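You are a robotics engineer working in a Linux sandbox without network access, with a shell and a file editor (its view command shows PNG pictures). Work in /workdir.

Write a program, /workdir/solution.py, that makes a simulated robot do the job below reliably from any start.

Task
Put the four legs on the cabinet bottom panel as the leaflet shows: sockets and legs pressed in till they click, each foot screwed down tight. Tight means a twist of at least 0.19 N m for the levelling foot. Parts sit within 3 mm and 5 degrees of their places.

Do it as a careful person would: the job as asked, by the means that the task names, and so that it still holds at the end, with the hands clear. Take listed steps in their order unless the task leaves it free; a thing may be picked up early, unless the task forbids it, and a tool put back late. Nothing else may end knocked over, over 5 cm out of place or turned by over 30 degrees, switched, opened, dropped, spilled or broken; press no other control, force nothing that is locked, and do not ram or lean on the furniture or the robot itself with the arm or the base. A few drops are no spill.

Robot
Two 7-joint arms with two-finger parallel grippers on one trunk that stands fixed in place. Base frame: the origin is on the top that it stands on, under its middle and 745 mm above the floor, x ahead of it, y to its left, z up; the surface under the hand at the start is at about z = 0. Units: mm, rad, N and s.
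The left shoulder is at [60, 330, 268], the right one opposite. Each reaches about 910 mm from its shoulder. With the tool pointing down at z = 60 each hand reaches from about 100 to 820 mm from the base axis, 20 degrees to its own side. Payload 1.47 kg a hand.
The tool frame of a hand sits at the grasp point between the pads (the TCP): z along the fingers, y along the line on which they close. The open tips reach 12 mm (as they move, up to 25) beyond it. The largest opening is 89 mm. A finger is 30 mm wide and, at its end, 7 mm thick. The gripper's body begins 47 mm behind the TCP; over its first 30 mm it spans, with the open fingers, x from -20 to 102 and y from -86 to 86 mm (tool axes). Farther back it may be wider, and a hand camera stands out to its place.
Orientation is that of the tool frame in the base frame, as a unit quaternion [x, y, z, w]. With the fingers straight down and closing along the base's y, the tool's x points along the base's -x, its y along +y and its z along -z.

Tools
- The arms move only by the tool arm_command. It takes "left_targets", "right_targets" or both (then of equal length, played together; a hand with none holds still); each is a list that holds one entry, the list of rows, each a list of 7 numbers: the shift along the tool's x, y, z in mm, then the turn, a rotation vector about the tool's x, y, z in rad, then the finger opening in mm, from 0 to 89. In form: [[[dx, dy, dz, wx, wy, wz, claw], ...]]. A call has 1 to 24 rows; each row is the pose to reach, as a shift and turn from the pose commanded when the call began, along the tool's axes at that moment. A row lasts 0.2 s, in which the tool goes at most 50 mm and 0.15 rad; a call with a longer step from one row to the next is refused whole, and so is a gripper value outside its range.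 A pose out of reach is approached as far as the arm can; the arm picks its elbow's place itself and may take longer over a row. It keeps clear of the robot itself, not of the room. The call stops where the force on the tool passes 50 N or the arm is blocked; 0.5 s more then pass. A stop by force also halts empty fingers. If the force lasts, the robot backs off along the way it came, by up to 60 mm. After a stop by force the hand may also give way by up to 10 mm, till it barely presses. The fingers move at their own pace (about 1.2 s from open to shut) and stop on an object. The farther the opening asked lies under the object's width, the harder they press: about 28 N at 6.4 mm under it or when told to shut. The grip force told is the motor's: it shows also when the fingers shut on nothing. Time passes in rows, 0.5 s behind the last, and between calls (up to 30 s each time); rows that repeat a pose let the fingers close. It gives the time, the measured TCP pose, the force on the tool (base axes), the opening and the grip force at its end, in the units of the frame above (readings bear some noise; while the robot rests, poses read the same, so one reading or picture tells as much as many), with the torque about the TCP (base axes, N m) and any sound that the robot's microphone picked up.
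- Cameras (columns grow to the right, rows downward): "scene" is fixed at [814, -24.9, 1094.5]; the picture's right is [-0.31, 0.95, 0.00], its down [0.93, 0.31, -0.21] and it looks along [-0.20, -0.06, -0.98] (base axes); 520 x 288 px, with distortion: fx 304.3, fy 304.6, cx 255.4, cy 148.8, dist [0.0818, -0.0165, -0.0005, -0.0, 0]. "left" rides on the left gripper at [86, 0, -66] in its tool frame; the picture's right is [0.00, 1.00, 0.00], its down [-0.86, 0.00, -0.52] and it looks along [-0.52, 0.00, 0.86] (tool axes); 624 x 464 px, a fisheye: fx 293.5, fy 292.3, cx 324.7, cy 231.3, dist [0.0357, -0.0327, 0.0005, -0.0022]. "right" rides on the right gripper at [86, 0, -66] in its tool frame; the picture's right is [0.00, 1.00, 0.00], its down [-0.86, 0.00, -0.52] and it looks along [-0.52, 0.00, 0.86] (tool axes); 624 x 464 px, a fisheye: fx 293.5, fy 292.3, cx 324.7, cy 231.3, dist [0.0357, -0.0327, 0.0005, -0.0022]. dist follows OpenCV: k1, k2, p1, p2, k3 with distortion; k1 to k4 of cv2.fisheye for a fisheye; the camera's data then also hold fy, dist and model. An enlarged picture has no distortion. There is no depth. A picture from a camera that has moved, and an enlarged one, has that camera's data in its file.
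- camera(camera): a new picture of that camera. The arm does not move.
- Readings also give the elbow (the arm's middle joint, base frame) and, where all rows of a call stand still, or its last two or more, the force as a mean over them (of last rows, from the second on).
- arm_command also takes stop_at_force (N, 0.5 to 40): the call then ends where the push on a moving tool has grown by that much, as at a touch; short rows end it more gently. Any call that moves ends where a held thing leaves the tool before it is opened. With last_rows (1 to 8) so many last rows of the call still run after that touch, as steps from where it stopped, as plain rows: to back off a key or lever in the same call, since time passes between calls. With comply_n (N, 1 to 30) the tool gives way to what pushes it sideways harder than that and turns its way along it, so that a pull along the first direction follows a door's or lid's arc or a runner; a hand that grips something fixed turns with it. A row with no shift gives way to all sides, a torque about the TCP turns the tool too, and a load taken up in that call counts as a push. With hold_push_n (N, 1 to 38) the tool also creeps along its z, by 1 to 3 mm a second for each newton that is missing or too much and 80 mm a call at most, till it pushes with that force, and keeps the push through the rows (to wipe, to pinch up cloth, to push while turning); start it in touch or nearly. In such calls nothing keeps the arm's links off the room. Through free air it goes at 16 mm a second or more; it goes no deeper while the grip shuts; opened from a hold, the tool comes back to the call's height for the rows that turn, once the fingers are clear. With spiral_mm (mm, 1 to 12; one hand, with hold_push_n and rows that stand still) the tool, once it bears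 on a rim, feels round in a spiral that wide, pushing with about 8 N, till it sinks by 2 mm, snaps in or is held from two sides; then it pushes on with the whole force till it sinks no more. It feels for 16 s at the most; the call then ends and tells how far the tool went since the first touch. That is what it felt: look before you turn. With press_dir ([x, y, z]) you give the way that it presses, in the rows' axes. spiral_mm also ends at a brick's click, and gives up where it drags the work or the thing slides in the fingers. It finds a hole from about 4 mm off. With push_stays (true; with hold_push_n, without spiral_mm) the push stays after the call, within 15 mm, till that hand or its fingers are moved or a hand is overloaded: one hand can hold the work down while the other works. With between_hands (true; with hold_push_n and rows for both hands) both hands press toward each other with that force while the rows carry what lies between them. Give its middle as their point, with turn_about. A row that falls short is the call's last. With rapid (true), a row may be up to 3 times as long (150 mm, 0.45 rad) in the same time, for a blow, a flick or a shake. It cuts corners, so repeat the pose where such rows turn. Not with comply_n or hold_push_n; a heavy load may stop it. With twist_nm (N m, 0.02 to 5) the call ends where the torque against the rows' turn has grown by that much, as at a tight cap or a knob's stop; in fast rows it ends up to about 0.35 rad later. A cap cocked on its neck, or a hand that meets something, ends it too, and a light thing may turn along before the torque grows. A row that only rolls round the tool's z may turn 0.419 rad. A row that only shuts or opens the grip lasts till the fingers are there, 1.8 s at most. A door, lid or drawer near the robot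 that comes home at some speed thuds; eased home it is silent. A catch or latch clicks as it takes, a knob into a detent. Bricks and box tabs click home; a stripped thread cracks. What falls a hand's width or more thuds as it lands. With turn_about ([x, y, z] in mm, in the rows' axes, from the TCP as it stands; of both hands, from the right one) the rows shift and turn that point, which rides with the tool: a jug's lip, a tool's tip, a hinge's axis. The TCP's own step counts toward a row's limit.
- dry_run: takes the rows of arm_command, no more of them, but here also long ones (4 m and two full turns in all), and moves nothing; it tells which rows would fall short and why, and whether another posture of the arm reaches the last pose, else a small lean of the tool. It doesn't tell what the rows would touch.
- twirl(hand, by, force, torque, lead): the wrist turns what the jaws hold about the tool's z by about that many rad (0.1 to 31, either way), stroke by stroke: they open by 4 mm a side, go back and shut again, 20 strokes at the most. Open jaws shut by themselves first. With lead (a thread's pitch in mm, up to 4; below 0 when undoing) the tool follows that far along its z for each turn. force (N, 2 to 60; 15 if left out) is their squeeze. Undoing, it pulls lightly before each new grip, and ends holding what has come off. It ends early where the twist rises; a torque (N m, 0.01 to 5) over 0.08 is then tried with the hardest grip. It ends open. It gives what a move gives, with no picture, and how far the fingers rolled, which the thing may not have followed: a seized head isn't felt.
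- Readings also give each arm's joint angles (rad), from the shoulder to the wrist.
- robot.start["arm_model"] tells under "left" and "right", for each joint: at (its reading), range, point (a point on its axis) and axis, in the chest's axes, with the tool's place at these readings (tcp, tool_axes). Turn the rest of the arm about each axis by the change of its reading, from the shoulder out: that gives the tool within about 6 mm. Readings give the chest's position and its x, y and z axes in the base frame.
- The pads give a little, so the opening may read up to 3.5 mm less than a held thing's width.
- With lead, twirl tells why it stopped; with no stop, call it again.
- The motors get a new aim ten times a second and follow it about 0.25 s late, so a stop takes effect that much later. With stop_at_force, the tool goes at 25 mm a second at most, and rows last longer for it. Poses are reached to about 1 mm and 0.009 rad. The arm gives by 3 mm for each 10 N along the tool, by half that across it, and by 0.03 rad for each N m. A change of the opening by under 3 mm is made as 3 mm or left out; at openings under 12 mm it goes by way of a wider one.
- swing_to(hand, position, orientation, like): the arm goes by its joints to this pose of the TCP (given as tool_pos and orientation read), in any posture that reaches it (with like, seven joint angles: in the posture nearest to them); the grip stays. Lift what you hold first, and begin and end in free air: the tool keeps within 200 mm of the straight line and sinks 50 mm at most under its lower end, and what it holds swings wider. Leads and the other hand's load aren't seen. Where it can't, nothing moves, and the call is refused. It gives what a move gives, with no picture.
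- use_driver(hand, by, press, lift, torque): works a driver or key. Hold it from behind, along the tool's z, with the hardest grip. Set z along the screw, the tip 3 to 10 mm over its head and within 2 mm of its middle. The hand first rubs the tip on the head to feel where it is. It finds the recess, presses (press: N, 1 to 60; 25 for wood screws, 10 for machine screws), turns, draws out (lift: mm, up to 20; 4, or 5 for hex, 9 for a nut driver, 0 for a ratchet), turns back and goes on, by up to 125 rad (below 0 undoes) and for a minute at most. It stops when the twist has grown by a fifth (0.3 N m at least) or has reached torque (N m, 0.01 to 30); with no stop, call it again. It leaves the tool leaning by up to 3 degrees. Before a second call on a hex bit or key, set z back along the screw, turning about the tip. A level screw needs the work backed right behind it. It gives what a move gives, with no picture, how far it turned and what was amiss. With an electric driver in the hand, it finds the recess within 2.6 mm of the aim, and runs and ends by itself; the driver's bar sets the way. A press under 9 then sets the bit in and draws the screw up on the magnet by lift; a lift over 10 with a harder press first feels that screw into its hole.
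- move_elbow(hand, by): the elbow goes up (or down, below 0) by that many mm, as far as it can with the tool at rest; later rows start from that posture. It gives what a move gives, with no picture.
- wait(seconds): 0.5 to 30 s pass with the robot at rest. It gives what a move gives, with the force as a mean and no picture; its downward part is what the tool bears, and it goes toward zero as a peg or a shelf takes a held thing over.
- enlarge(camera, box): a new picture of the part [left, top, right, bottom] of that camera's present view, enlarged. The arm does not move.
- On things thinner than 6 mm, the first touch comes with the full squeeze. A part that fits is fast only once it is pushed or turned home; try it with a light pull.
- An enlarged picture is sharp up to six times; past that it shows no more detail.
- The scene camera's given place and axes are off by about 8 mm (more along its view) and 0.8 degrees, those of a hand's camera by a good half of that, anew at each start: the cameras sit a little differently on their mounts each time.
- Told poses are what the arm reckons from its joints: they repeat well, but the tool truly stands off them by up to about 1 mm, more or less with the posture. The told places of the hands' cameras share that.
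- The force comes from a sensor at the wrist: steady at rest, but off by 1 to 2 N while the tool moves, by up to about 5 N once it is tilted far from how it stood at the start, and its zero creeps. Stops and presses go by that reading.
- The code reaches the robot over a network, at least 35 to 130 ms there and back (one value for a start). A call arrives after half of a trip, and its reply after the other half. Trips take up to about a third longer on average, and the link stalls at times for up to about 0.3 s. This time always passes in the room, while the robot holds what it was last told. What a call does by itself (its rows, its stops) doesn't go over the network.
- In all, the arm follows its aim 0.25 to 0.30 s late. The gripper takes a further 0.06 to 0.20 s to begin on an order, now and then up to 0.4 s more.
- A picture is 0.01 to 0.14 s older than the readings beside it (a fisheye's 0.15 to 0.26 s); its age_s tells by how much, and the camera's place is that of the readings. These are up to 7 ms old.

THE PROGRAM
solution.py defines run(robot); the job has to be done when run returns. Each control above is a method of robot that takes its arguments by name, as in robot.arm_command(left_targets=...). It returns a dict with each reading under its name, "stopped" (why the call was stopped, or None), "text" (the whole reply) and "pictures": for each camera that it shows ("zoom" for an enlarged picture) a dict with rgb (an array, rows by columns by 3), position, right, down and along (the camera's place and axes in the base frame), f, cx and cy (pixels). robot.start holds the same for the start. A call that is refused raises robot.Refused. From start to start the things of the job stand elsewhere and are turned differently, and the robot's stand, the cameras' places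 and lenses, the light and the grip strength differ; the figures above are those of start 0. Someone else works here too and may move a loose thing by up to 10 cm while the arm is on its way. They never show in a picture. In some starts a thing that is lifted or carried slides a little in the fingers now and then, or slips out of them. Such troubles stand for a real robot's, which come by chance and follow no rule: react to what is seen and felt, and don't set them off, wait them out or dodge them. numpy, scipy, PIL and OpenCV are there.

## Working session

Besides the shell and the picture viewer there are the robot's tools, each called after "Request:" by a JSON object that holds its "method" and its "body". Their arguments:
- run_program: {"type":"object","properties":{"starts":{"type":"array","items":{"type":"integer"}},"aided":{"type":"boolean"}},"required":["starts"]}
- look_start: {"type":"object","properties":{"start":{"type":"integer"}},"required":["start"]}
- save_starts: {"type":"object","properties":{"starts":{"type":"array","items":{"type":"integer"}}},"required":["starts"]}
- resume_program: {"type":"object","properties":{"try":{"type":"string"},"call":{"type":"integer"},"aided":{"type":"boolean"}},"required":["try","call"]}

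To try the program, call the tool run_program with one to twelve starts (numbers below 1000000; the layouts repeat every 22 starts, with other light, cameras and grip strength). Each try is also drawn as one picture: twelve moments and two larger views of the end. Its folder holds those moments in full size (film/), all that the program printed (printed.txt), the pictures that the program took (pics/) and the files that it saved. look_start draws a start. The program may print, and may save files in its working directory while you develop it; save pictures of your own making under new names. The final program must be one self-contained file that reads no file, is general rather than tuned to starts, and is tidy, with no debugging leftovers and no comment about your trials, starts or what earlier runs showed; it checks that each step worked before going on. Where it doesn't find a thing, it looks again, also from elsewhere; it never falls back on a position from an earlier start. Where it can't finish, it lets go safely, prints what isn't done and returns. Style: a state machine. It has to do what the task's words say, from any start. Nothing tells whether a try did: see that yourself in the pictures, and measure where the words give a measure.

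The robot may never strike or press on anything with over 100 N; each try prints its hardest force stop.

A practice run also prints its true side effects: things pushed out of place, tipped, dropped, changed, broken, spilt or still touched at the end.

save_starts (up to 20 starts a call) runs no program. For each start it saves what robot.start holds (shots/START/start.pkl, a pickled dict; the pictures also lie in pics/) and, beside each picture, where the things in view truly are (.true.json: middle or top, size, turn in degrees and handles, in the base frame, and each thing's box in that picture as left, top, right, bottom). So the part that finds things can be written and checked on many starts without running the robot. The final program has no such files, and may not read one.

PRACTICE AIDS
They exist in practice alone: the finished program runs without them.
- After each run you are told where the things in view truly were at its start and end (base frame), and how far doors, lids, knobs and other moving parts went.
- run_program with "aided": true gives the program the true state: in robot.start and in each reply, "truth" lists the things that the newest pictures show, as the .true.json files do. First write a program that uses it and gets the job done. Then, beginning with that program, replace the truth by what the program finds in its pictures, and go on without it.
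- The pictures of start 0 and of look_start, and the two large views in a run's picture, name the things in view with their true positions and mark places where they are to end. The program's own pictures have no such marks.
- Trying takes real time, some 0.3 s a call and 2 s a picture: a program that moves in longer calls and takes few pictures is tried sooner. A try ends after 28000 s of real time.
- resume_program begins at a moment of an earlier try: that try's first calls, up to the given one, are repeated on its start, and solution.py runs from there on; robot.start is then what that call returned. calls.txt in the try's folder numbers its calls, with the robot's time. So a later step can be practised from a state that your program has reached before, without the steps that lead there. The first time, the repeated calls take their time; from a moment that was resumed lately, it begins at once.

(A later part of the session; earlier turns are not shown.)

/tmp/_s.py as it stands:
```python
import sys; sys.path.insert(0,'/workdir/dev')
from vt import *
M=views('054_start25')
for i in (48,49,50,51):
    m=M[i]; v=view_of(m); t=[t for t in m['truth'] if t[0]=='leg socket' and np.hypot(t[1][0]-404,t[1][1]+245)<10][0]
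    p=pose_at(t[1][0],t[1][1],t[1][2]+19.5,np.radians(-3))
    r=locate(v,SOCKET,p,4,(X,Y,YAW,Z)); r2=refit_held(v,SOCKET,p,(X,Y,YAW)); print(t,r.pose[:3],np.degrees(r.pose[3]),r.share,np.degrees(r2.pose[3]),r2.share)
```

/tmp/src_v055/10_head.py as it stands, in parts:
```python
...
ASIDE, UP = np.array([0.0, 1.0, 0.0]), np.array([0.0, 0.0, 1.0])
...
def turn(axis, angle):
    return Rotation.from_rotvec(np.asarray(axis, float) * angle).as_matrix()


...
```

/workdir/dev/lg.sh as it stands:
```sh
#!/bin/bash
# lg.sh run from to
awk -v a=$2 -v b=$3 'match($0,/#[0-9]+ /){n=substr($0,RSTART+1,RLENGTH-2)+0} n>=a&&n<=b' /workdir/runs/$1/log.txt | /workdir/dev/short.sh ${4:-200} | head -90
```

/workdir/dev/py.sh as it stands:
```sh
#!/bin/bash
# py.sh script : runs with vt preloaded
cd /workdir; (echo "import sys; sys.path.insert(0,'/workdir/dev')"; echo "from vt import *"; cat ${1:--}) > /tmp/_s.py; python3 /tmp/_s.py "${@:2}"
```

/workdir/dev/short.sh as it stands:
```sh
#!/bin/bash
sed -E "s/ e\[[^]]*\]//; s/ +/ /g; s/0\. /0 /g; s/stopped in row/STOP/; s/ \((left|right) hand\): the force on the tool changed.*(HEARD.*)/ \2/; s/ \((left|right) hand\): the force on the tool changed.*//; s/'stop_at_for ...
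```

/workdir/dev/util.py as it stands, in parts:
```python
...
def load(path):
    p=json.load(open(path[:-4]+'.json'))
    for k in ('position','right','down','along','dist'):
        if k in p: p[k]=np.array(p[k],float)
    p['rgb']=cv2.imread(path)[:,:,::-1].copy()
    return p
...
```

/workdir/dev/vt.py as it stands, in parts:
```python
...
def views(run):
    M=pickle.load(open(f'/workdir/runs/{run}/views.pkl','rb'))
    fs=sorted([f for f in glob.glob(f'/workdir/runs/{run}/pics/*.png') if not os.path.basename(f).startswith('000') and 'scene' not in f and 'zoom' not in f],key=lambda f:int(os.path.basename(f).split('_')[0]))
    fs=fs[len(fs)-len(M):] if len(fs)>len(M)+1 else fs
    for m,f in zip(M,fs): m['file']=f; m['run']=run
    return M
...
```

```bash
cd /workdir; cat > /tmp/s7.py <<'E'
M=pickle.load(open('runs/058_start102/views.pkl','rb')); last=None
for m in M:
    t=[t for t in m['truth'] if 'leaflet' in t[0]]
    if t and t[0][1]!=last: print(m['n'],m['call'],m['state'],m['task'],m['arm'],t); last=t[0][1]
    if t: seen=m['call']
print([m['call'] for m in M if any('leaflet' in t[0] for t in m['truth'])])
E
dev/py.sh /tmp/s7.py; awk '/^SET_FOOT the far right/{on=1} /^PLAN/{on=0} on' runs/058_start107/log.txt | dev/short.sh 170 | head -75
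```

```text
0 6 calibrate the far left socket left [('cabinet base leaflet', [179.0, -33.0, 133.0], 87.0, 0)]
80 451 tighten the far right foot right [('cabinet base leaflet', [180.0, -21.0, 133.0], 86.0, 0)]
82 467 find the near right foot right [('cabinet base leaflet', [183.0, -12.0, 133.0], 86.0, 0)]
83 470 grip the near right foot right [('cabinet base leaflet', [184.0, -9.0, 133.0], 86.0, 0)]
87 516 tighten the near right foot right [('cabinet base leaflet', [190.0, -10.0, 133.0], 88.0, 0)]
[6, 8, 11, 15, 18, 21, 24, 30, 32, 35, 39, 42, 45, 48, 52, 55, 58, 64, 66, 75, 88, 94, 102, 142, 144, 153, 158, 161, 166, 170, 178, 181, 184, 189, 191, 198, 206, 231, 234, 242, 247, 250, 255, 259, 261, 304, 306, 308, 310, 312, 314, 326, 329, 332, 337, 339, 341, 376, 389, 451, 464, 467, 470, 475, 477, 479, 516, 518, 520, 535]
SET_FOOT the far right foot
 #414 550.3 r n13 [ 0.04 0.04 18.12 0 0 0 0 ] {saf: 2.5} -> [565.8, -296.0, 163.5] tilt[-2 2] F[-0.6, 0.7, 0.7] T[-0.11, -0.13, 0.01] g55.8 j7 0.07 
 #415 look 78 right [('leg', [565.0, -295.0, 79.0], 90.0, 0), ('foot', [564.0, -295.0, 141.0], 90.0, 0)]
 locate ['FLANGE_FRONT'] [ 565.99 -295.88 46. ] [0.02 0 0 ] moved [0.57 0.23 0 ] share 1.00
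 #416 552.0 r n2 [ 0 0 0 0 0 0 75.3] -> [565.6, -296.1, 164.1] tilt[-2 2] F[-1.0, 0.2, 0.9] T[-0.06, -0.16, 0.01] g75.3 j7 0.07 
SCREW the far right foot
 #417 552.7 r n1 [ -0.07 -0.07 -35.15 0 0 0 75.3 ] -> [565.3, -296.4, 198.5] tilt[-4 2] F[-1.3, -0.1, 0.4] T[-0.03, -0.18, 0.02] g75.3 j7 0.07 
 #418 554.7 r n7 [ 0 0 0 0 0 -2.42 38. ] -> [565.8, -296.6, 198.6] tilt[-3 -1] F[-0.8, -0.1, 0.9] T[-0.02, -0.12, 0.01] g38.2 j7 -2.33 
 #419 558.8 r n19 [-0.02 0.05 18.35 0 0 0 38. ] {saf: 1.5} -> [565.6, -296.4, 183.7] tilt[-3 -1] F[-1.2, 0.3, 1.5] T[-0.08, -0.2, 0.02] g38.2 j7 -2.33 STOP 18
 #420 562.4 r n12 [ 0 0 0 0 0 4.7 38. ] {push: np.float64(3.5)} -> [566.0, -296.5, 182.3] tilt[0 4] F[-1.2, 0.7, 3.5] T[-0.09, -0.15, 0.03] g37.8 j7 2.32 
 #421 563.3 r n2 [-0.02 0.02 -7. 0 0 0 38. ] -> [565.9, -296.7, 188.3] tilt[-2 5] F[-0.8, 0.0, 0.6] T[-0.03, -0.13, 0.01] g38.2 j7 2.32 
 #422 566.3 r n12 [ 0 0 0 0 0 -4.67 38. ] -> [566.1, -296.5, 189.1] tilt[-2 5] F[-0.6, -0.1, 0.7] T[-0.01, -0.08, 0.01] g38.2 j7 -2.31 
 #423 567.2 r n2 [ 0.38 -0.58 2.3 0 0 0 38. ] -> [565.1, -296.1, 186.7] tilt[-2 5] F[-0.8, 0.7, 0.6] T[-0.14, -0.11, 0.02] g38.2 j7 -2.30 
 #424 569.1 r n8 [-0.04 -0.02 7.4 0 0 0 38. ] {saf: 1.5} -> [564.8, -296.9, 182.5] tilt[-2 5] F[-1.1, -0.1, 1.2] T[-0.01, -0.17, 0.02] g38.2 j7 -2.31 STOP 7
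 #425 572.4 r n12 [ 0 0 0 0 0 4.7 38. ] {push: np.float64(3.2)} -> [565.5, -296.5, 181.1] tilt[ 1 -2] F[-0.5, 0.6, 2.8] T[-0.02, -0.15, 0.01] g38.2 j7 2.36 
 #426 573.4 r n2 [ 0.01 -0.01 -7. 0 0 0 38. ] -> [564.7, -297.2, 187.4] tilt[-2 -1] F[-0.6, 0.1, 0.4] T[-0.05, -0.09, 0.02] g38.2 j7 2.36 
 #427 576.4 r n12 [ 0 0 0 0 0 -4.71 38. ] -> [565.2, -296.3, 187.2] tilt[-2 5] F[-1.0, 0.1, 0.7] T[-0.05, -0.15, 0.01] g38.2 j7 -2.31 
 #428 577.3 r n2 [-0.41 -0.12 1.6 0 0 0 38. ] -> [565.2, -296.5, 185.9] tilt[-2 5] F[-1.0, 0.2, 1.0] T[-0.06, -0.13, 0.01] g38.2 j7 -2.31 
 #429 579.3 r n8 [-0.04 -0.02 7.8 0 0 0 38. ] {saf: 1.5} -> [565.2, -296.7, 181.2] tilt[-2 7] F[-0.8, 0.3, 1.6] T[-0.07, -0.07, 0.02] g37.8 j7 -2.31 STOP 7
 #430 582.6 r n12 [ 0 0 0 0 0 4.7 38. ] {push: np.float64(3.6)} -> [565.7, -296.3, 179.5] tilt[-2 4] F[0.0, 1.4, 3.8] T[-0.03, -0.22, 0.05] g38.2 j7 2.35 
 #431 583.6 r n2 [-0.01 0.03 -7. 0 0 0 38. ] -> [565.3, -297.6, 185.3] tilt[-3 3] F[-0.9, 0.4, 1.1] T[-0.08, -0.13, 0.01] g38.2 j7 2.34 
 #432 586.5 r n12 [ 0 0 0 0 0 -4.69 38. ] -> [565.3, -296.2, 185.6] tilt[-3 -3] F[-0.4, 0.0, 0.7] T[-0.03, -0.07, 0.01] g38.2 j7 -2.29 
 #433 587.5 r n2 [-0.4 -0.24 1.6 0 0 0 38. ] -> [565.0, -297.5, 183.6] tilt[-3 -3] F[-1.1, 0.0, 0.5] T[-0.04, -0.16, 0.03] g38.2 j7 -2.29 
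 #434 588.9 r n4 [ 0.27 0.9 -0.4 0 0 0 38. ] -> [566.4, -296.6, 184.6] tilt[-3 -3] F[-0.9, 0.5, 0.9] T[-0.11, -0.13, 0.02] g38.2 j7 -2.29 
 #435 590.2 r n4 [ 0.67 -0.72 0.6 0 0 0 38. ] -> [565.3, -296.1, 184.0] tilt[-3 -3] F[-0.7, -0.1, 0.4] T[-0.01, -0.1, 0.01] g38.2 j7 -2.29 
 #436 592.0 r n8 [-0 0.03 7.5 0 0 0 38. ] {saf: 1.5} -> [565.5, -296.8, 179.9] tilt[-1 -2] F[-0.3, 0.1, 1.5] T[-0.06, -0.15, 0.01] g38.2 j7 -2.29 STOP 6
 #437 595.4 r n12 [ 0 0 0 0 0 4.7 38. ] {push: np.float64(3.0)} -> [565.0, -296.7, 178.5] tilt[2 1] F[-0.4, -0.1, 1.4] T[-0.04, -0.12, 0.0] g38.2 j7 2.35 
 #438 596.3 r n2 [-0.01 -0.01 -7. 0 0 0 38. ] -> [564.5, -296.6, 185.4] tilt[2 1] F[-0.9, -0.2, 0.8] T[-0.01, -0.14, 0.02] g38.2 j7 2.35 
 #439 599.3 r n12 [ 0 0 0 0 0 -4.7 38. ] -> [564.7, -296.2, 185.0] tilt[-3 3] F[-1.1, 0.1, 0.7] T[-0.05, -0.14, 0.02] g38.2 j7 -2.30 
 #440 600.2 r n2 [-0.85 0.16 2. 0 0 0 38. ] -> [566.0, -296.7, 183.4] tilt[-3 3] F[-0.7, 0.4, 0.4] T[-0.1, -0.1, 0.01] g38.2 j7 -2.30 
 #441 602.2 r n8 [-0.04 -0 7.9 0 0 0 38. ] {saf: 1.5} -> [566.0, -296.5, 178.6] tilt[-3 3] F[-1.2, 0.3, 1.6] T[-0.08, -0.14, 0.01] g37.8 j7 -2.30 STOP 7
 #442 605.5 r n12 [ 0 0 0 0 0 4.7 38. ] {push: np.float64(3.0)} -> [565.9, -296.6, 177.3] tilt[0 0] F[-0.6, 0.8, 3.4] T[-0.08, -0.16, 0.0] g38.2 j7 2.35 
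 #443 606.5 r n2 [ 0 0 -7. 0 0 0 38.] -> [565.2, -297.0, 184.0] tilt[-2 -1] F[-0.9, -0.1, 1.1] T[-0.02, -0.13, 0.0] g38.2 j7 2.35 
 #444 609.6 r n12 [ 0 0 0 0 0 -4.7 38. ] -> [565.5, -296.4, 183.8] tilt[ 2 -1] F[-0.7, 0.2, 0.7] T[-0.05, -0.09, 0.01] g38.2 j7 -2.29 
 #445 610.6 r n2 [-0.12 -0.24 2. 0 0 0 38. ] -> [565.4, -297.5, 181.6] tilt[ 2 -1] F[-1.2, 0.4, 1.1] T[-0.1, -0.18, 0.02] g38.2 j7 -2.29 
 #446 611.9 r n4 [ 0.56 0.62 -0.2 0 0 0 38. ] -> [565.7, -296.3, 181.9] tilt[ 2 -1] F[-0.9, 0.6, 0.9] T[-0.12, -0.14, 0.0] g38.2 j7 -2.29 
 #447 613.8 r n8 [ 0.01 -0.01 7.6 0 0 0 38. ] {saf: 1.5} -> [565.0, -296.1, 177.3] tilt[ 2 -1] F[-1.0, 0.5, 1.1] T[-0.11, -0.14, 0.0] g38.2 j7 -2.29 STOP 7
 #448 617.1 r n12 [ 0 0 0 0 0 4.7 38. ] {push: np.float64(3.5)} -> [566.2, -295.7, 175.9] tilt[ 3 -1] F[-0.2, 1.6, 3.1] T[-0.09, -0.25, 0.05] g38.2 j7 2.36 
 #449 618.1 r n2 [-0.01 -0.02 -7. 0 0 0 38. ] -> [565.5, -296.6, 182.6] tilt[0 0] F[-0.8, 0.4, 0.4] T[-0.1, -0.13, 0.0] g38.2 j7 2.35 
 #450 621.1 r n12 [ 0 0 0 0 0 -4.7 38. ] -> [565.1, -296.0, 182.4] tilt[-2 1] F[-1.0, 0.4, 0.7] T[-0.1, -0.16, 0.0] g38.2 j7 -2.30 
 #451 622.0 r n2 [-0.69 -0.26 2. 0 0 0 38. ] -> [565.7, -296.8, 180.8] tilt[-2 1] F[-1.1, 0.2, 0.6] T[-0.07, -0.16, 0.02] g38.2 j7 -2.29 
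 #452 623.9 r n8 [-0.01 0.01 7.9 0 0 0 38. ] {saf: 1.5} -> [566.0, -296.5, 175.9] tilt[-2 1] F[-1.5, 0.2, 1.8] T[-0.06, -0.16, 0.01] g37.8 j7 -2.29 STOP 7
 #453 626.6 r n10 [ 0 0 0 0 0 3.65 38. ] {push: np.float64(3.2)} -> [565.8, -297.1, 175.3] tilt[-2 7] F[-0.4, 0.9, 3.6] T[-0.03, -0.21, 0.05] g38.2 j7 1.31 
 #454 627.6 r n2 [-0.05 0 -7. 0 0 0 38. ] -> [565.6, -297.0, 180.9] tilt[-5 6] F[-0.8, 0.6, 0.7] T[-0.12, -0.14, 0.02] g38.2 j7 1.31 
TIGHTEN the far right foot
 #455 628.9 r n4 [ 0 0 0 0 0 -1.27 68. ] -> [565.6, -296.9, 181.7] tilt[-6 -2] F[-1.0, 0.8, 0.7] T[-0.14, -0.15, 0.01] g68.2 j7 0.06 
 #456 631.3 r n9 [ 0.19 -0.06 32.45 0 0 0 68. ] {saf: 3} -> [565.5, -296.4, 148.7] tilt[-6 -2] F[-1.2, 0.0, 1.0] T[-0.03, -0.18, 0.02] g68.2 j7 0.07 
 #457 632.2 r n2 [ 0 0 0 0 0 0 68.] -> [565.6, -296.4, 149.1] tilt[-6 -2] F[-0.9, 0.5, 1.1] T[-0.11, -0.13, 0.02] g68.2 j7 0.07 
 #458 look 79 right [('leg', [565.0, -295.0, 79.0], 20.0, 0), ('foot', [565.0, -295.0, 129.0], 85.0, 0)]
 off centre -0.26
 locate ['FOOT'] [ 565.73 -296.2 150.32] [0 0 0.] moved [ 0.3 -0.09 0.07] share 0.90
 #459 633.7 r n4 [ 0.07 -0.21 0 0 0 0 68. ] -> [565.9, -296.7, 148.9] tilt[-6 -2] F[-0.9, 0.4, 0.8] T[-0.09, -0.14, 0.01] g68.2 j7 0.07 
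 #460 look 80 right [('leg', [565.0, -295.0, 79.0], 20.0, 0), ('foot', [565.0, -295.0, 129.0], 85.0, 0)]
 off centre -0.49
 locate ['FOOT'] [ 565.7 -296.18 150.41] [0 0 0.] moved [ 0.27 -0.08 0.16] share 0.91
 #461 635.1 r n4 [-0.13 -0.39 0 0 0 0 68. ] -> [565.8, -295.8, 148.9] tilt[-6 -2] F[-0.8, 0.7, 0.7] T[-0.14, -0.13, 0.01] g68.2 j7 0.07 
 #462 look 81 right [('leg', [565.0, -295.0, 79.0], 20.0, 0), ('foot', [565.0, -295.0, 129.0], 85.0, 0)]
 off centre 0.42
 locate ['FOOT'] [ 565.66 -295.99 150.22] [0 0 0.] moved [ 0.23 0.12 -0.03] share 0.87
 #463 636.6 r n4 [-0.09 0.34 0 0 0 0 68. ] -> [566.0, -296.1, 148.7] tilt[-6 -2] F[-0.9, 0.4, 1.3] T[-0.1, -0.14, 0.01] g68.2 j7 0.07 
 #464 look 82 right [('leg', [565.0, -295.0, 79.0], 20.0, 0), ('foot', [565.0, -295.0, 129.0], 85.0, 0)]
 off centre 0.01
 locate ['FOOT'] [ 565.63 -295.83 150.28] [0 0 0.] moved [0.2 0.28 0.03] share 0.90
 #465 637.8 r n2 [ 0 0 0 0 0 0 60.] -> [566.0, -296.0, 148.7] tilt[-6 -2] F[-0.9, 0.2, 1.0] T[-0.06, -0.13, 0.01] g60.5 j7 0.06 
 #466 638.8 r n2 [ 0 0 0 0 0 0 57.] -> [566.0, -296.1, 148.6] tilt[-6 -2] F[-1.0, -0.1, 1.2] T[-0.01, -0.16, 0.01] g57.3 j7 0.06 
 #467 640.3 r n2 [0 0 0 0 0 0 0.] -> [566.0, -296.1, 148.9] tilt[-6 -2] F[-0.8, 0.3, 1.2] T[-0.07, -0.11, 0.01] g55.8 j7 0.06 
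 #468 641.1 r n1 [0 0 0 0 0 0.05 0 ] -> [566.0, -296.1, 148.9] tilt[-6 -2] F[-0.9, 0.1, 0.9] T[-0.07, -0.14, 0.04] g55.8 j7 0.10 
 #469 641.8 r n1 [0 0 0 0 0 0.05 0 ] -> [566.0, -296.2, 148.8] tilt[-6 -2] F[-0.9, 0.0, 1.0] T[-0.08, -0.14, 0.03] g55.8 j7 0.16 
 #470 642.6 r n1 [0 0 0 0 0 0.05 0 ] -> [566.0, -296.2, 148.8] tilt[-6 -2] F[-0.4, -0.3, 1.5] T[-0.06, -0.08, 0.05] g55.8 j7 0.21 
 #471 643.4 r n1 [0 0 0 0 0 0.05 0 ] -> [566.0, -296.2, 148.8] tilt[-6 -1] F[-1.1, 0.1, 0.9] T[-0.11, -0.17, 0.02] g55.8 j7 0.25 
 #472 644.1 r n1 [0 0 0 0 0 0.05 0 ] -> [566.0, -296.2, 148.8] tilt[-6 1] F[-0.6, 0.2, 1.0] T[-0.09, -0.09, 0.04] g55.8 j7 0.30 
 #473 644.9 r n1 [0 0 0 0 0 0.05 0 ] -> [566.0, -296.3, 148.7] tilt[-6 1] F[-0.7, 0.5, 0.9] T[-0.07, -0.12, 0.04] g55.8 j7 0.35 
 #474 645.6 r n1 [0 0 0 0 0 0.05 0 ] -> [566.0, -296.3, 148.7] tilt[-6 1] F[-0.9, 0.1, 0.9] T[-0.03, -0.15, 0.04] g55.8 j7 0.40 
 #475 646.4 r n1 [0 0 0 0 0 0.05 0 ] -> [566.0, -296.3, 148.7] tilt[-4 1] F[-0.9, 0.2, 0.9] T[-0.06, -0.14, 0.04] g55.8 j7 0.44 
 #476 647.1 r n1 [0 0 0 0 0 0.05 0 ] -> [566.0, -296.3, 148.7] tilt[-5 3] F[-1.1, 0.0, 1.0] T[-0.06, -0.16, 0.05] g55.8 j7 0.50 
```

```bash
cd /workdir; cat > /tmp/s8.py <<'E'
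import re
for run in sorted(os.listdir('runs')):
    if not run.startswith(('050','058')): continue
    M=pickle.load(open(f'runs/{run}/views.pkl','rb')); out={}
    for m in M:
        if m['task'].endswith('foot') and m['state'] in('set_foot','tighten','verify'):
            t=[t for t in m['truth'] if t[0]=='cabinet leg' and np.hypot(t[1][0]-m['position'][0],t[1][1]-m['position'][1])<12]
            if t:
                l=out.setdefault(m['task'],[]); e=m['state'][0]+str(int(t[0][2]))
                if not l or l[-1]!=e: l.append(e)
    print(run[-9:],' | '.join(' '.join(v) for v in out.values()))
E
dev/py.sh /tmp/s8.py; dev/lg.sh 058_start107 477 496 130; grep -n "^FIND\|^TIGHTEN" -A1 runs/058_start102/log.txt | grep " r n" | sed -E 's/.*(#[0-9]+).*-> (\[[^]]*\]).*(e\[[^]]*\]).*/\1 \2 \3/'
```

```text
0_start46 s90 t90 v90 | s90 t90 v90 | s90 t90 v90 | s90 t90 v90
0_start47 s90 t90 v90 | s83 t83 t80 v80 | s90 t90 v90 | s90 t90 t88 v88
0_start48 s90 t90 v90 | s95 t95 v95 | s90 t90 v90 | s90 t90 v90
0_start49 s90 t90 v90 | s90 t90 v90 | s90 t90 v90 | s90 t90 v90
0_start50 s90 t90 v90 | s90 t90 v90 | s90 t90 t88 v88 | s90 t90 v90
0_start51 s90 t90 v90 | s90 t90 v90 | s90 t90 v90 | s90 t90 v90
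0_start52 s90 t90 v90 | s90 t90 v90 | s83 t83 v83 | s90 t90 v90
0_start53 s90 t90 v90 | s90 t90 v90 | s86 t86 v86 | s90 t90 v90
0_start54 s90 t90 v90 | s90 t90 v90 | s90 t90 v90 | s90 t90 v90
0_start55 s90 t90 v90 | s90 t90 v90 | s90 t90 v90 | s90 t90 v90
_start100 s90 t90 v90 | s90 t90 v90 | s90 t90 v90 | s90 t90 t89 v89
_start101 s90 t90 v90 | s90 t90 v90 | s90 t90 v90 | s90 t90 v90
_start102 s90 t90 v90 | s90 t90 v90 | s90 t90 v90 | s90 t90 v90
_start103 s90 t90 v90 | s90 t90 v90 | s90 t90 v90 | s90 t90 v90
_start104 s90 t90 v90 | s90 t90 v90 | s90 t90 v90 | s97 t97 v97
_start105 s90 t90 v90 | s90 t90 v90 | s90 t90 v90 | s90 t90 v90
_start106 s90 t63 v63 | s90 t90 t89 v89 | s90 t90 v90 | s90 t90 v90
_start107 s90 t90 v90 | s90 t90 v90 | s90 t20 v20 | s90 t90 v90
8_start60 s90 t90 v90 | s90 t90 v90 | s90 t90 v90 | s91 t91 v91
8_start62 s90 t90 v90 | s90 t90 v90 | s90 t90 v90 | s90 t86 v86
 #477 647.9 r n1 [0 0 0 0 0 0.05 0 ] -> [565.9, -296.3, 148.6] tilt[-5 3] F[-0.9, -0.1, 0.6] T[-0.09, -0.14, 0.02] g55.8 j7 0.54 
 #478 648.7 r n1 [0 0 0 0 0 0.05 0 ] -> [565.9, -296.4, 148.7] tilt[-5 4] F[-1.0, 0.3, 0.8] T[-0.14, -0.14, 0.05] g55.8 j7 0.59 
 #479 649.4 r n1 [0 0 0 0 0 0.05 0 ] -> [565.9, -296.4, 148.7] tilt[-5 4] F[-0.9, 0.0, 0.8] T[-0.03, -0.15, 0.05] g55.8 j7 0.64 
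 #480 650.9 r n1 [0 0 0 0 0 0.05 0 ] -> [565.9, -296.4, 148.7] tilt[-4 6] F[-0.2, 0.4, 0.4] T[-0.08, -0.11, 0.03] g55.8 j7 0.68 
 #481 651.7 r n1 [0 0 0 0 0 0.05 0 ] -> [565.9, -296.4, 148.7] tilt[-4 6] F[-0.5, 0.3, 0.7] T[-0.05, -0.16, 0.1] g55.8 j7 0.73 
 #482 652.5 r n1 [0 0 0 0 0 0.05 0 ] -> [565.9, -296.5, 148.6] tilt[-4 6] F[-0.2, 0.1, 0.9] T[-0.04, -0.1, 0.11] g55.8 j7 0.78 
 #483 653.2 r n1 [0 0 0 0 0 0.05 0 ] -> [565.9, -296.5, 148.6] tilt[-4 6] F[-0.4, -0.1, 1.0] T[-0.07, -0.12, 0.16] g55.8 j7 0.83 
 #484 655.3 r n2 [ 0 0 0 0 0 0 75.3] -> [566.1, -296.5, 149.6] tilt[-4 6] F[-0.5, 0.3, 0.6] T[-0.08, -0.08, 0.0] g74.9 j7 0.84 
 #485 656.3 r n2 [ -0.23 -0.04 -32.65 0 0 0 75.3 ] -> [565.6, -296.3, 181.6] tilt[-4 6] F[-0.4, 0.6, 0.6] T[-0.13, -0.05, 0.0] g74
SCREW the far right foot
 #486 657.0 r n1 [-0.06 -0.01 -9.1 0 0 0 75.3 ] -> [565.4, -296.3, 190.3] tilt[-4 6] F[-0.8, 0.2, 0.6] T[-0.07, -0.11, 0.0] g74.9 
 #487 659.2 r n8 [ 0 0 0 0 0 -3.19 38. ] -> [565.7, -296.6, 190.5] tilt[-4 0] F[-0.7, -0.1, 0.8] T[-0.03, -0.12, 0.01] g37.8 j7 -2
 #488 660.6 r n4 [ 0.16 -0.23 1.3 0 0 0 38. ] -> [565.5, -296.1, 189.7] tilt[-3 -1] F[-0.5, 0.1, 1.0] T[-0.04, -0.08, 0.01] g37.8 
 #489 664.6 r n18 [-0.02 0.05 18. 0 0 0 38. ] {saf: 1.5} -> [565.3, -296.2, 174.8] tilt[-3 -1] F[-1.2, -0.2, 1.8] T[-0.01, -0.12, 
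 #490 665.6 r n2 [ 0 0 0 0 0 0.8 38. ] {push: np.float64(3.6)} -> [565.2, -295.9, 174.7] tilt[ 0 -3] F[0.1, 0.7, 2.9] T[0.0, -0.14
 #491 666.6 r n2 [-0.02 -0 -7. 0 0 0 38. ] -> [565.1, -296.6, 180.4] tilt[-1 -1] F[-0.4, 0.3, 1.5] T[-0.08, -0.05, 0.01] g37.8 j7 
TIGHTEN the far right foot
 #492 667.9 r n4 [ 0 0 0 0 0 1.6 68. ] -> [565.4, -295.8, 180.8] tilt[-6 4] F[-0.2, 0.3, 1.1] T[-0.08, -0.04, 0.02] g67.9 j7 0.06 
 #493 670.1 r n8 [ 0.19 0.13 31.55 0 0 0 68. ] {saf: 3} -> [565.0, -296.0, 148.9] tilt[-6 4] F[-0.7, -0.1, 0.6] T[0.0, -0.09, 0.0]
 #494 671.0 r n2 [ 0 0 0 0 0 0 68.] -> [565.1, -296.1, 149.4] tilt[-4 4] F[-0.6, 0.1, 0.8] T[-0.03, -0.09, 0.0] g67.9 j7 0.05 
 #495 look 83 right [('leg', [565.0, -295.0, 79.0], 20.0, 0), ('foot', [565.0, -295.0, 129.0], 40.0, 0)]
 off centre -0.01
 locate ['FOOT'] [ 565.82 -295.99 149.92] [0 0 0.] moved [ 0.39 0.12 -0.33] share 0.87
 #496 672.3 r n2 [ 0 0 0 0 0 0 60.] -> [565.1, -296.1, 149.3] tilt[-4 4] F[-0.3, -0.2, 1.0] T[0.01, -0.04, 0.01] g60.1 j7 0.05 
#130 [566.0, -294.3, 199.5] e[0.38 0.16 -0.33]
#154 [406.4, -294.5, 300.1] e[0.33 -0.46 -0.19]
#221 [391.6, -520.1, 199.8] e[0.01 -0.30 -0.50]
#243 [405.1, -294.2, 300.8] e[0.20 -0.45 -0.08]
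#448 [564.8, -294.8, 181.5] e[0.10 0.17 -0.03]
#465 [485.9, -520.0, 200.1] e[-0.16 0.02 -0.26]
#512 [406.4, -294.1, 182.6] e[0.08 -0.36 0.02]
```

View /workdir/runs/058_start102/film.png

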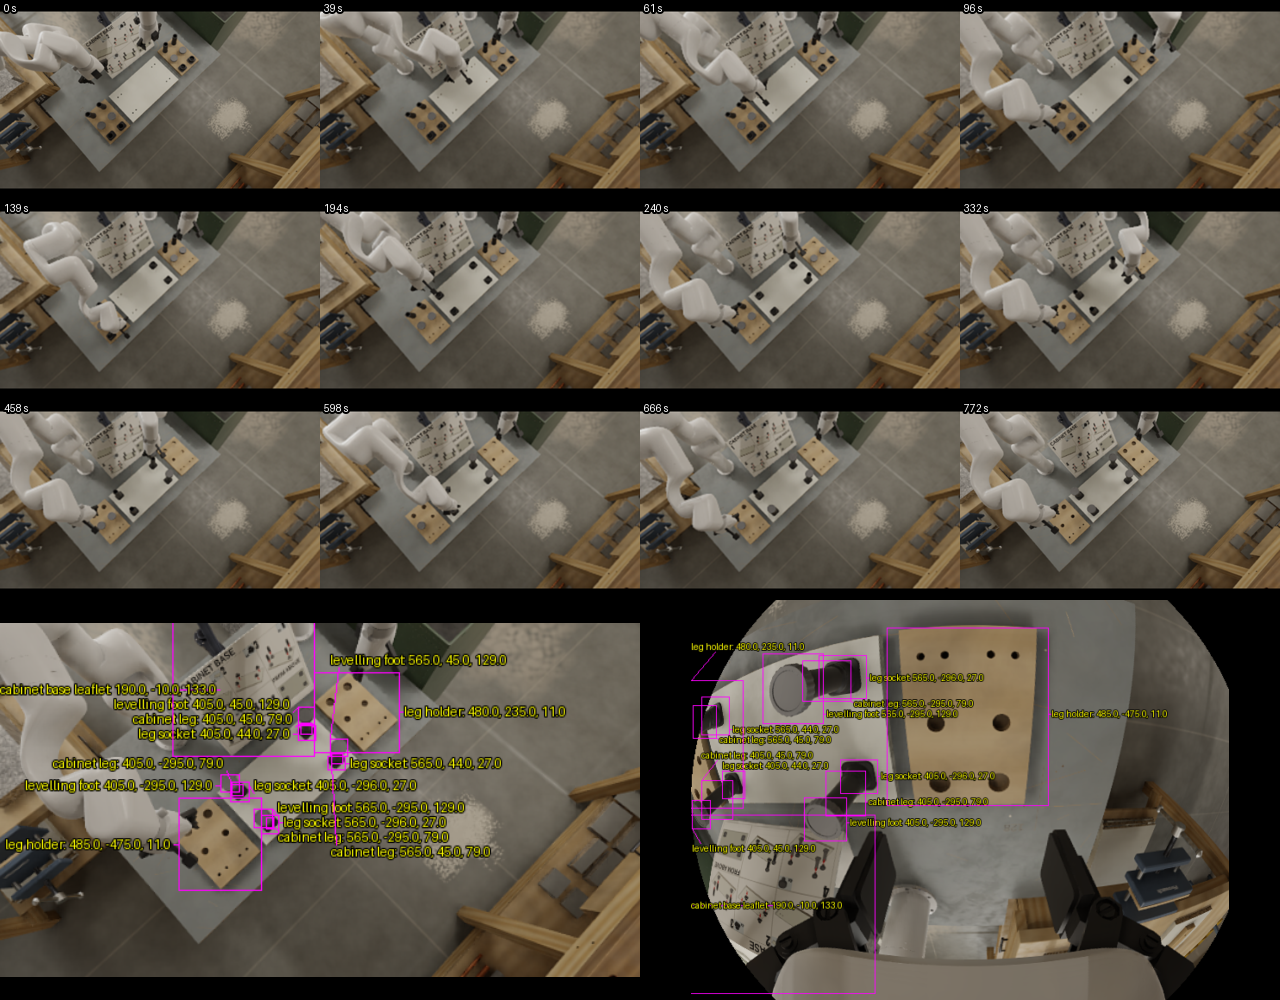

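```bash
cd /workdir; cat > /tmp/s9.py <<'E'
for run in sorted(os.listdir('runs')):
    f=f'runs/{run}/views.pkl'
    if not os.path.exists(f): continue
    try: M=pickle.load(open(f,'rb'))
    except Exception: continue
    L=[(m['call'],t) for m in M for t in m.get('truth',[]) if 'leaflet' in t[0]]
    if not L: continue
    a,b=L[0][1],L[-1][1]
    d=np.hypot(a[1][0]-b[1][0],a[1][1]-b[1][1])
    if d>1.5: print(run,a[1:],b[1:],L[-1][0])
for s in range(22):
    f=glob.glob(f'shots/{s}/**/*scene.true.json',recursive=True)[0]
    t=json.load(open(f)); t=t if isinstance(t,list) else t.get('things',t)
    for x in t:
        if 'leaflet' in x['name']: print(s,{k:v for k,v in x.items() if k not in('name','box')})
E
dev/py.sh /tmp/s9.py | cut -c1-170; python3 - <<'E'
import pickle,numpy as np
s=pickle.load(open('/workdir/shots/0/start.pkl','rb'))
for j in s['arm_model']['right']['joints'] if 'joints' in s['arm_model']['right'] else [s['arm_model']['right']]: print(j)
E
```

```text
033_start30 ([196.0, -52.0, 133.0], 89.0, 0) ([200.0, -54.0, 133.0], 90.0, 0) 509
041_start43 ([180.0, -43.0, 133.0], 85.0, 0) ([190.0, -47.0, 133.0], 88.0, 0) 547
041_start45 ([190.0, -64.0, 133.0], 92.0, 0) ([192.0, -65.0, 133.0], 92.0, 0) 821
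050_start50 ([193.0, -24.0, 133.0], 81.0, 0) ([202.0, -15.0, 133.0], 82.0, 0) 565
050_start52 ([196.0, -52.0, 133.0], 89.0, 0) ([200.0, -53.0, 133.0], 90.0, 0) 527
050_start53 ([183.0, -50.0, 133.0], 87.0, 0) ([188.0, -52.0, 133.0], 88.0, 0) 526
053_start22 ([182.0, -45.0, 133.0], 93.0, 0) ([183.0, -48.0, 133.0], 93.0, 0) 373
053_start25 ([196.0, -58.0, 133.0], 85.0, 0) ([209.0, -60.0, 133.0], 88.0, 0) 569
057_start31 ([183.0, -50.0, 133.0], 87.0, 0) ([185.0, -50.0, 133.0], 87.0, 0) 564
058_start102 ([179.0, -33.0, 133.0], 87.0, 0) ([190.0, -10.0, 133.0], 88.0, 0) 535
058_start107 ([191.0, -52.0, 133.0], 87.0, 0) ([196.0, -54.0, 133.0], 89.0, 0) 575
0 {'centre': [182.0, -45.0, 133.0], 'size': [420.0, 193.0, 265.0], 'yaw': 93.0, 'tilt': 0, 'foot_top_z': [0.0, 265.0]}
1 {'centre': [190.0, -64.0, 133.0], 'size': [420.0, 193.0, 265.0], 'yaw': 92.0, 'tilt': 0, 'foot_top_z': [0.0, 265.0]}
2 {'centre': [201.0, -48.0, 133.0], 'size': [420.0, 193.0, 265.0], 'yaw': 85.0, 'tilt': 0, 'foot_top_z': [0.0, 265.0]}
3 {'centre': [196.0, -58.0, 133.0], 'size': [420.0, 193.0, 265.0], 'yaw': 85.0, 'tilt': 0, 'foot_top_z': [0.0, 265.0]}
4 {'centre': [192.0, -38.0, 133.0], 'size': [420.0, 193.0, 265.0], 'yaw': 87.0, 'tilt': 0, 'foot_top_z': [0.0, 265.0]}
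5 {'centre': [189.0, -37.0, 133.0], 'size': [420.0, 193.0, 265.0], 'yaw': 91.0, 'tilt': 0, 'foot_top_z': [0.0, 265.0]}
6 {'centre': [193.0, -24.0, 133.0], 'size': [420.0, 193.0, 265.0], 'yaw': 81.0, 'tilt': 0, 'foot_top_z': [0.0, 265.0]}
7 {'centre': [182.0, -46.0, 133.0], 'size': [420.0, 193.0, 265.0], 'yaw': 92.0, 'tilt': 0, 'foot_top_z': [0.0, 265.0]}
8 {'centre': [196.0, -52.0, 133.0], 'size': [420.0, 193.0, 265.0], 'yaw': 89.0, 'tilt': 0, 'foot_top_z': [0.0, 265.0]}
9 {'centre': [183.0, -50.0, 133.0], 'size': [420.0, 193.0, 265.0], 'yaw': 87.0, 'tilt': 0, 'foot_top_z': [0.0, 265.0]}
10 {'centre': [186.0, -41.0, 133.0], 'size': [420.0, 193.0, 265.0], 'yaw': 95.0, 'tilt': 0, 'foot_top_z': [0.0, 265.0]}
11 {'centre': [190.0, -16.0, 133.0], 'size': [420.0, 193.0, 265.0], 'yaw': 80.0, 'tilt': 0, 'foot_top_z': [0.0, 265.0]}
12 {'centre': [233.0, -185.0, 133.0], 'size': [420.0, 193.0, 265.0], 'yaw': 91.0, 'tilt': 0, 'foot_top_z': [0.0, 265.0]}
13 {'centre': [196.0, -67.0, 133.0], 'size': [420.0, 193.0, 265.0], 'yaw': 92.0, 'tilt': 0, 'foot_top_z': [0.0, 265.0]}
14 {'centre': [179.0, -33.0, 133.0], 'size': [420.0, 193.0, 265.0], 'yaw': 87.0, 'tilt': 0, 'foot_top_z': [0.0, 265.0]}
15 {'centre': [191.0, -63.0, 133.0], 'size': [420.0, 193.0, 265.0], 'yaw': 89.0, 'tilt': 0, 'foot_top_z': [0.0, 265.0]}
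16 {'centre': [187.0, -38.0, 133.0], 'size': [420.0, 193.0, 265.0], 'yaw': 94.0, 'tilt': 0, 'foot_top_z': [0.0, 265.0]}
17 {'centre': [226.0, -202.0, 133.0], 'size': [420.0, 193.0, 265.0], 'yaw': 92.0, 'tilt': 0, 'foot_top_z': [0.0, 265.0]}
18 {'centre': [183.0, -32.0, 133.0], 'size': [420.0, 193.0, 265.0], 'yaw': 89.0, 'tilt': 0, 'foot_top_z': [0.0, 265.0]}
19 {'centre': [191.0, -52.0, 133.0], 'size': [420.0, 193.0, 265.0], 'yaw': 87.0, 'tilt': 0, 'foot_top_z': [0.0, 265.0]}
20 {'centre': [192.0, -27.0, 133.0], 'size': [420.0, 193.0, 265.0], 'yaw': 92.0, 'tilt': 0, 'foot_top_z': [0.0, 265.0]}
21 {'centre': [180.0, -43.0, 133.0], 'size': [420.0, 193.0, 265.0], 'yaw': 85.0, 'tilt': 0, 'foot_top_z': [0.0, 265.0]}
{'at': [1.49191, -0.82868, -0.91385, 2.09789, -0.62588, 1.61967, -2.40419], 'range': [[-3.05433, 3.05433], [-2.02458, 2.05949], [-3.05433, 3.05433], [-0.05236, 3.15905], [-3.05433, 3.05433], [-1.65806, 3.10669], [-3.05433, 3.05433]], 'point': [[60.0, -330.0, 0.0], [60.0, -330.0, 0.0], [43.0, -545.3, 198.1], [86.1, -527.0, 221.7], [367.6, -332.7, 301.3], [367.6, -332.7, 301.3], [424.0, -281.7, 204.3]], 'axis': [[0.0, 0.0, 1.0], [-0.9969, 0.0788, 0.0], [-0.0581, -0.7347, 0.6759], [-0.5666, 0.5817, 0.5836], [0.7396, 0.6712, 0.0491], [-0.672, 0.7406, -0.0018], [0.0013, -0.0012, -1.0]], 'slides': [False, False, False, False, False, False, False], 'tcp': [424.2, -281.9, 54.5], 'tool_axes': [[-1.0, 0.0006, -0.0013], [0.0006, 1.0, -0.0012], [0.0013, -0.0012, -1.0]]}
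```

```bash
cd /workdir; cat > /tmp/s10.py <<'E'
import re
def joints(run):
    J=[]
    for l in open(f'runs/{run}/log.txt'):
        m=re.match(r'\s+#(\d+) [\d.]+ r n.*-> (\[[^]]*\]).* e\[([^]]*)\]',l)
        if m: J.append([int(m[1]),*map(float,m[3].split()),*eval(m[2])])
    return np.array(J)
for run in sorted(os.listdir('runs')):
    if not run.startswith(('041','050','058')): continue
    M=pickle.load(open(f'runs/{run}/views.pkl','rb')); J=joints(run)
    if not len(J): continue
    L=[(m['call'],t) for m in M for t in m.get('truth',[]) if 'leaflet' in t[0]]
    a=L[0][1]; yaw=np.radians(a[2]-90); c=np.array(a[1][:2])+turn(UP,yaw)[:2,:2]@[-96,-210]
    print(run[4:],'corner',c.round(),'min j1 %.2f'%J[:,1].min(),end=' ')
    for (c0,t0),(c1,t1) in zip(L,L[1:]):
        if np.hypot(t0[1][0]-t1[1][0],t0[1][1]-t1[1][1])>1.2:
            K=J[(J[:,0]>c0)&(J[:,0]<=c1)]
            print('| %d-%d'%(c0,c1),np.array(t1[1][:2])-t0[1][:2],K[K[:,1].argmin(),1:4] if len(K) else 'idle',end='')
    print()
E
dev/py.sh /tmp/s10.py | cut -c1-250
```

```text
start38 corner [ 106. -254.] min j1 -22.00 
start39 corner [ 137. -415.] min j1 -32.00 
start40 corner [  83. -240.] min j1 -30.00 
start41 corner [  84. -257.] min j1 -53.00 
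start42 corner [ 103. -240.] min j1 -30.00 
start43 corner [  66. -244.] min j1 -43.00 | 128-141 [ 2. -1.] [  23. -347.  563.]| 479-490 [ 3. -1.] [   1. -330.  560.]| 494-529 [ 4. -2.] [   3. -296.  558.]
start44 corner [  97. -260.] min j1 -28.00 
start45 corner [ 101. -277.] min j1 -23.00 | 521-588 [ 2. -1.] [ -13. -335.  556.]
start46 corner [  87. -249.] min j1 -0.20 
start47 corner [  82. -259.] min j1 -0.20 
start48 corner [  85. -243.] min j1 -0.22 
start49 corner [  97. -249.] min j1 -0.21 
start50 corner [  65. -216.] min j1 -0.23 | 466-477 [4. 9.] [-0.13  0.28 -0.21]| 482-518 [5. 0.] [-0.23 -0.36  0.45]
start51 corner [  93. -259.] min j1 -0.22 
start52 corner [  96. -260.] min j1 -0.41 | 477-513 [ 4. -1.] [-0.41 -0.39  0.35]
start53 corner [  76. -255.] min j1 -0.21 | 478-513 [ 4. -2.] [-0.21 -0.36  0.43]
start54 corner [ 109. -259.] min j1 -0.20 
start55 corner [  59. -206.] min j1 -0.05 | 415-454 [1. 1.] [-0.05  0.26  0.44]
start100 corner [ 141. -397.] min j1 -0.20 
start101 corner [ 107. -280.] min j1 -0.05 
start102 corner [  72. -238.] min j1 -0.32 | 389-451 [ 1. 12.] [-0.07  0.17  0.15]| 464-467 [3. 9.] [-0.17  0.14 -0.26]| 467-470 [1. 3.] [-0.19  0.3  -0.23]| 479-516 [ 6. -1.] [-0.32 -0.39  0.4 ]
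start103 corner [  91. -271.] min j1 -0.20 
start104 corner [ 106. -254.] min j1 -0.19 
start105 corner [ 137. -415.] min j1 -0.21 
start106 corner [  83. -240.] min j1 -0.06 
start107 corner [  84. -257.] min j1 -0.32 | 524-561 [ 5. -2.] [-0.32 -0.39  0.4 ]
start60 corner [ 106. -254.] min j1 -0.21 
start62 corner [  83. -240.] min j1 -0.07 
```

```bash
cd /workdir; grep -E "^\s+#[0-9]+ [0-9.]+ r n" runs/058_start102/log.txt | sed -E 's/^\s+(#[0-9]+) [0-9.]+ r (n[0-9]+).*-> \[([^]]*)\].*j7 ([-0-9.]+) e(\[[^]]*\]).*/\1 \2 \3 w\4 \5/; s/\.[0-9],/ /g; s/\.[0-9] w/ w/; s/ +/ /g' | awk '{n=substr($1,2)+0} n<160 || (n>392 && n<412) || (n>478&&n<500)' | awk 'NR%1==0{printf "%s;  ",$0; if(NR%3==0)print ""}' | cut -c1-200
```

```text
#3 n8 355 -295 325 w0.23 [0.36 -0.63 -0.17];  #4 n6 485 -424 301 w-0.16 [0.29 -0.16 -0.47];  #29 n9 485 -134 299 w0.43 [0.52 -0.04 -0.09];  
#31 n5 486 -218 200 w0.26 [0.43 -0.06 -0.17];  #33 n3 487 -288 200 w0.12 [0.35 -0.10 -0.25];  #34 n3 487 -288 129 w0.10 [0.34 0.01 -0.24];  
#36 n5 487 -288 260 w0.14 [0.43 -0.16 -0.31];  #37 n7 488 -287 259 w-2.33 [0.57 -0.17 -0.45];  #38 n2 488 -288 260 w-2.33 [0.57 -0.17 -0.44];  
#40 n4 488 -288 260 w-0.81 [0.43 -0.16 -0.31];  #41 n2 488 -288 259 w-0.81 [0.43 -0.16 -0.31];  #43 n4 487 -287 259 w0.77 [0.29 -0.15 -0.19];  
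#44 n2 487 -287 259 w0.76 [0.30 -0.15 -0.19];  #46 n4 488 -287 260 w2.35 [0.27 -0.15 -0.16];  #47 n2 488 -288 260 w2.34 [0.27 -0.15 -0.16];  
#49 n6 487 -287 259 w0.14 [0.38 -0.16 -0.27];  #50 n2 487 -288 300 w0.14 [0.38 -0.17 -0.26];  #51 n6 486 -474 298 w-0.28 [0.19 -0.12 -0.49];  
#105 n5 580 -427 200 w-0.27 [0.21 0.24 -0.43];  #106 n3 581 -428 124 w-0.31 [0.19 0.34 -0.40];  #108 n3 581 -427 84 w-0.34 [0.17 0.41 -0.38];  
#109 n8 581 -428 52 w-0.36 [0.15 0.47 -0.35];  #110 n4 580 -428 52 w-0.36 [0.15 0.47 -0.35];  #111 n4 581 -428 53 w-0.36 [0.15 0.47 -0.35];  
#113 n2 581 -428 53 w-0.36 [0.15 0.47 -0.35];  #114 n4 581 -428 83 w-0.33 [0.16 0.41 -0.37];  #115 n3 580 -428 169 w-0.28 [0.18 0.27 -0.40];  
#116 n5 566 -293 170 w0.02 [0.35 0.19 -0.30];  #117 n3 565 -294 129 w0.00 [0.34 0.25 -0.29];  #119 n3 566 -294 66 w-0.06 [0.37 0.37 -0.31];  
#120 n4 565 -293 67 w-0.05 [0.37 0.37 -0.31];  #122 n11 565 -294 57 w-0.06 [0.37 0.39 -0.30];  #123 n7 566 -294 53 w-0.07 [0.36 0.40 -0.30];  
#124 n7 566 -294 48 w-0.07 [0.36 0.41 -0.29];  #125 n2 565 -294 48 w-0.07 [0.36 0.41 -0.29];  #126 n1 558 -294 76 w-0.04 [0.38 0.34 -0.31];  
#127 n2 558 -294 106 w-0.02 [0.38 0.28 -0.33];  #128 n2 565 -294 121 w-0.03 [0.37 0.27 -0.32];  #130 n2 566 -294 199 w0.02 [0.38 0.16 -0.33];  
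#131 n7 581 -519 199 w-0.47 [0.04 0.34 -0.45];  #132 n3 581 -520 124 w-0.51 [0.06 0.43 -0.46];  #134 n3 580 -519 84 w-0.54 [0.04 0.49 -0.43];  
#135 n8 580 -520 53 w-0.56 [0.02 0.55 -0.41];  #137 n2 580 -519 53 w-0.56 [0.02 0.55 -0.41];  #138 n4 580 -519 83 w-0.53 [0.03 0.49 -0.43];  
#139 n3 580 -519 170 w-0.48 [0.05 0.36 -0.46];  #140 n9 404 -294 170 w0.18 [0.36 -0.35 -0.26];  #141 n3 405 -294 129 w0.17 [0.36 -0.27 -0.27];  
#143 n3 406 -295 68 w0.13 [0.37 -0.09 -0.28];  #145 n11 406 -295 59 w0.12 [0.37 -0.07 -0.28];  #146 n5 407 -294 55 w0.11 [0.38 -0.05 -0.28];  
#147 n7 406 -294 53 w0.11 [0.38 -0.05 -0.28];  #148 n7 406 -294 48 w0.11 [0.38 -0.03 -0.28];  #149 n2 405 -294 48 w0.11 [0.37 -0.03 -0.28];  
#150 n1 399 -295 80 w0.14 [0.36 -0.15 -0.27];  #151 n2 399 -295 106 w0.16 [0.35 -0.23 -0.26];  #152 n2 405 -294 120 w0.17 [0.35 -0.25 -0.25];  
#154 n5 406 -294 300 w0.18 [0.33 -0.46 -0.19];  #155 n6 485 -474 300 w-0.28 [0.20 -0.11 -0.50];  #393 n3 486 -428 123 w-0.25 [0.08 0.04 -0.31];  
#395 n3 486 -429 82 w-0.29 [0.07 0.14 -0.30];  #396 n9 486 -428 48 w-0.32 [0.06 0.23 -0.28];  #398 n2 487 -429 48 w-0.32 [0.06 0.23 -0.28];  
#399 n4 486 -428 79 w-0.29 [0.07 0.15 -0.30];  #400 n4 485 -428 214 w-0.21 [0.07 -0.10 -0.29];  #401 n5 567 -294 214 w0.04 [0.21 0.14 -0.14];  
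#403 n2 565 -295 180 w0.04 [0.20 0.17 -0.14];  #404 n4 565 -294 180 w0.04 [0.20 0.17 -0.14];  #406 n12 566 -294 162 w0.04 [0.20 0.19 -0.14];  
#408 n2 566 -294 162 w0.04 [0.20 0.20 -0.14];  #409 n1 565 -294 198 w0.04 [0.20 0.15 -0.14];  #410 n6 566 -293 199 w-2.32 [0.04 0.15 0.04];  
#411 n4 565 -294 197 w-2.32 [0.04 0.15 0.04];  #480 n2 406 -294 164 w0.08 [0.04 -0.33 0.05];  #481 n1 405 -294 199 w0.08 [0.04 -0.39 0.05];  
#482 n7 406 -294 199 w-2.21 [0.44 -0.40 -0.32];  #483 n2 405 -295 198 w-2.21 [0.44 -0.41 -0.32];  #484 n18 405 -294 185 w-2.21 [0.44 -0.39 -0.32];  
#485 n12 405 -294 183 w2.22 [-0.31 -0.39 0.39];  #486 n2 405 -294 189 w2.21 [-0.31 -0.41 0.39];  #487 n12 405 -294 189 w-2.08 [0.43 -0.39 -0.31];  
#488 n2 405 -294 187 w-2.08 [0.43 -0.39 -0.31];  #489 n8 405 -294 183 w-2.08 [0.43 -0.38 -0.31];  #490 n12 406 -294 181 w2.36 [-0.32 -0.39 0.40];  
#491 n2 405 -294 188 w2.35 [-0.32 -0.41 0.39];  #492 n12 405 -294 188 w-2.08 [0.43 -0.39 -0.31];  #493 n2 405 -294 186 w-2.07 [0.43 -0.38 -0.31];  
#494 n8 405 -293 181 w-2.07 [0.43 -0.38 -0.32];  #495 n12 405 -294 180 w2.36 [-0.32 -0.39 0.40];  #496 n2 405 -294 186 w2.36 [-0.31 -0.40 0.39];  
#497 n12 405 -294 186 w-2.09 [0.43 -0.39 -0.32];  #498 n4 405 -294 185 w-2.08 [0.43 -0.39 -0.32];  #499 n9 405 -294 179 w-2.08 [0.43 -0.38 -0.32];  
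```

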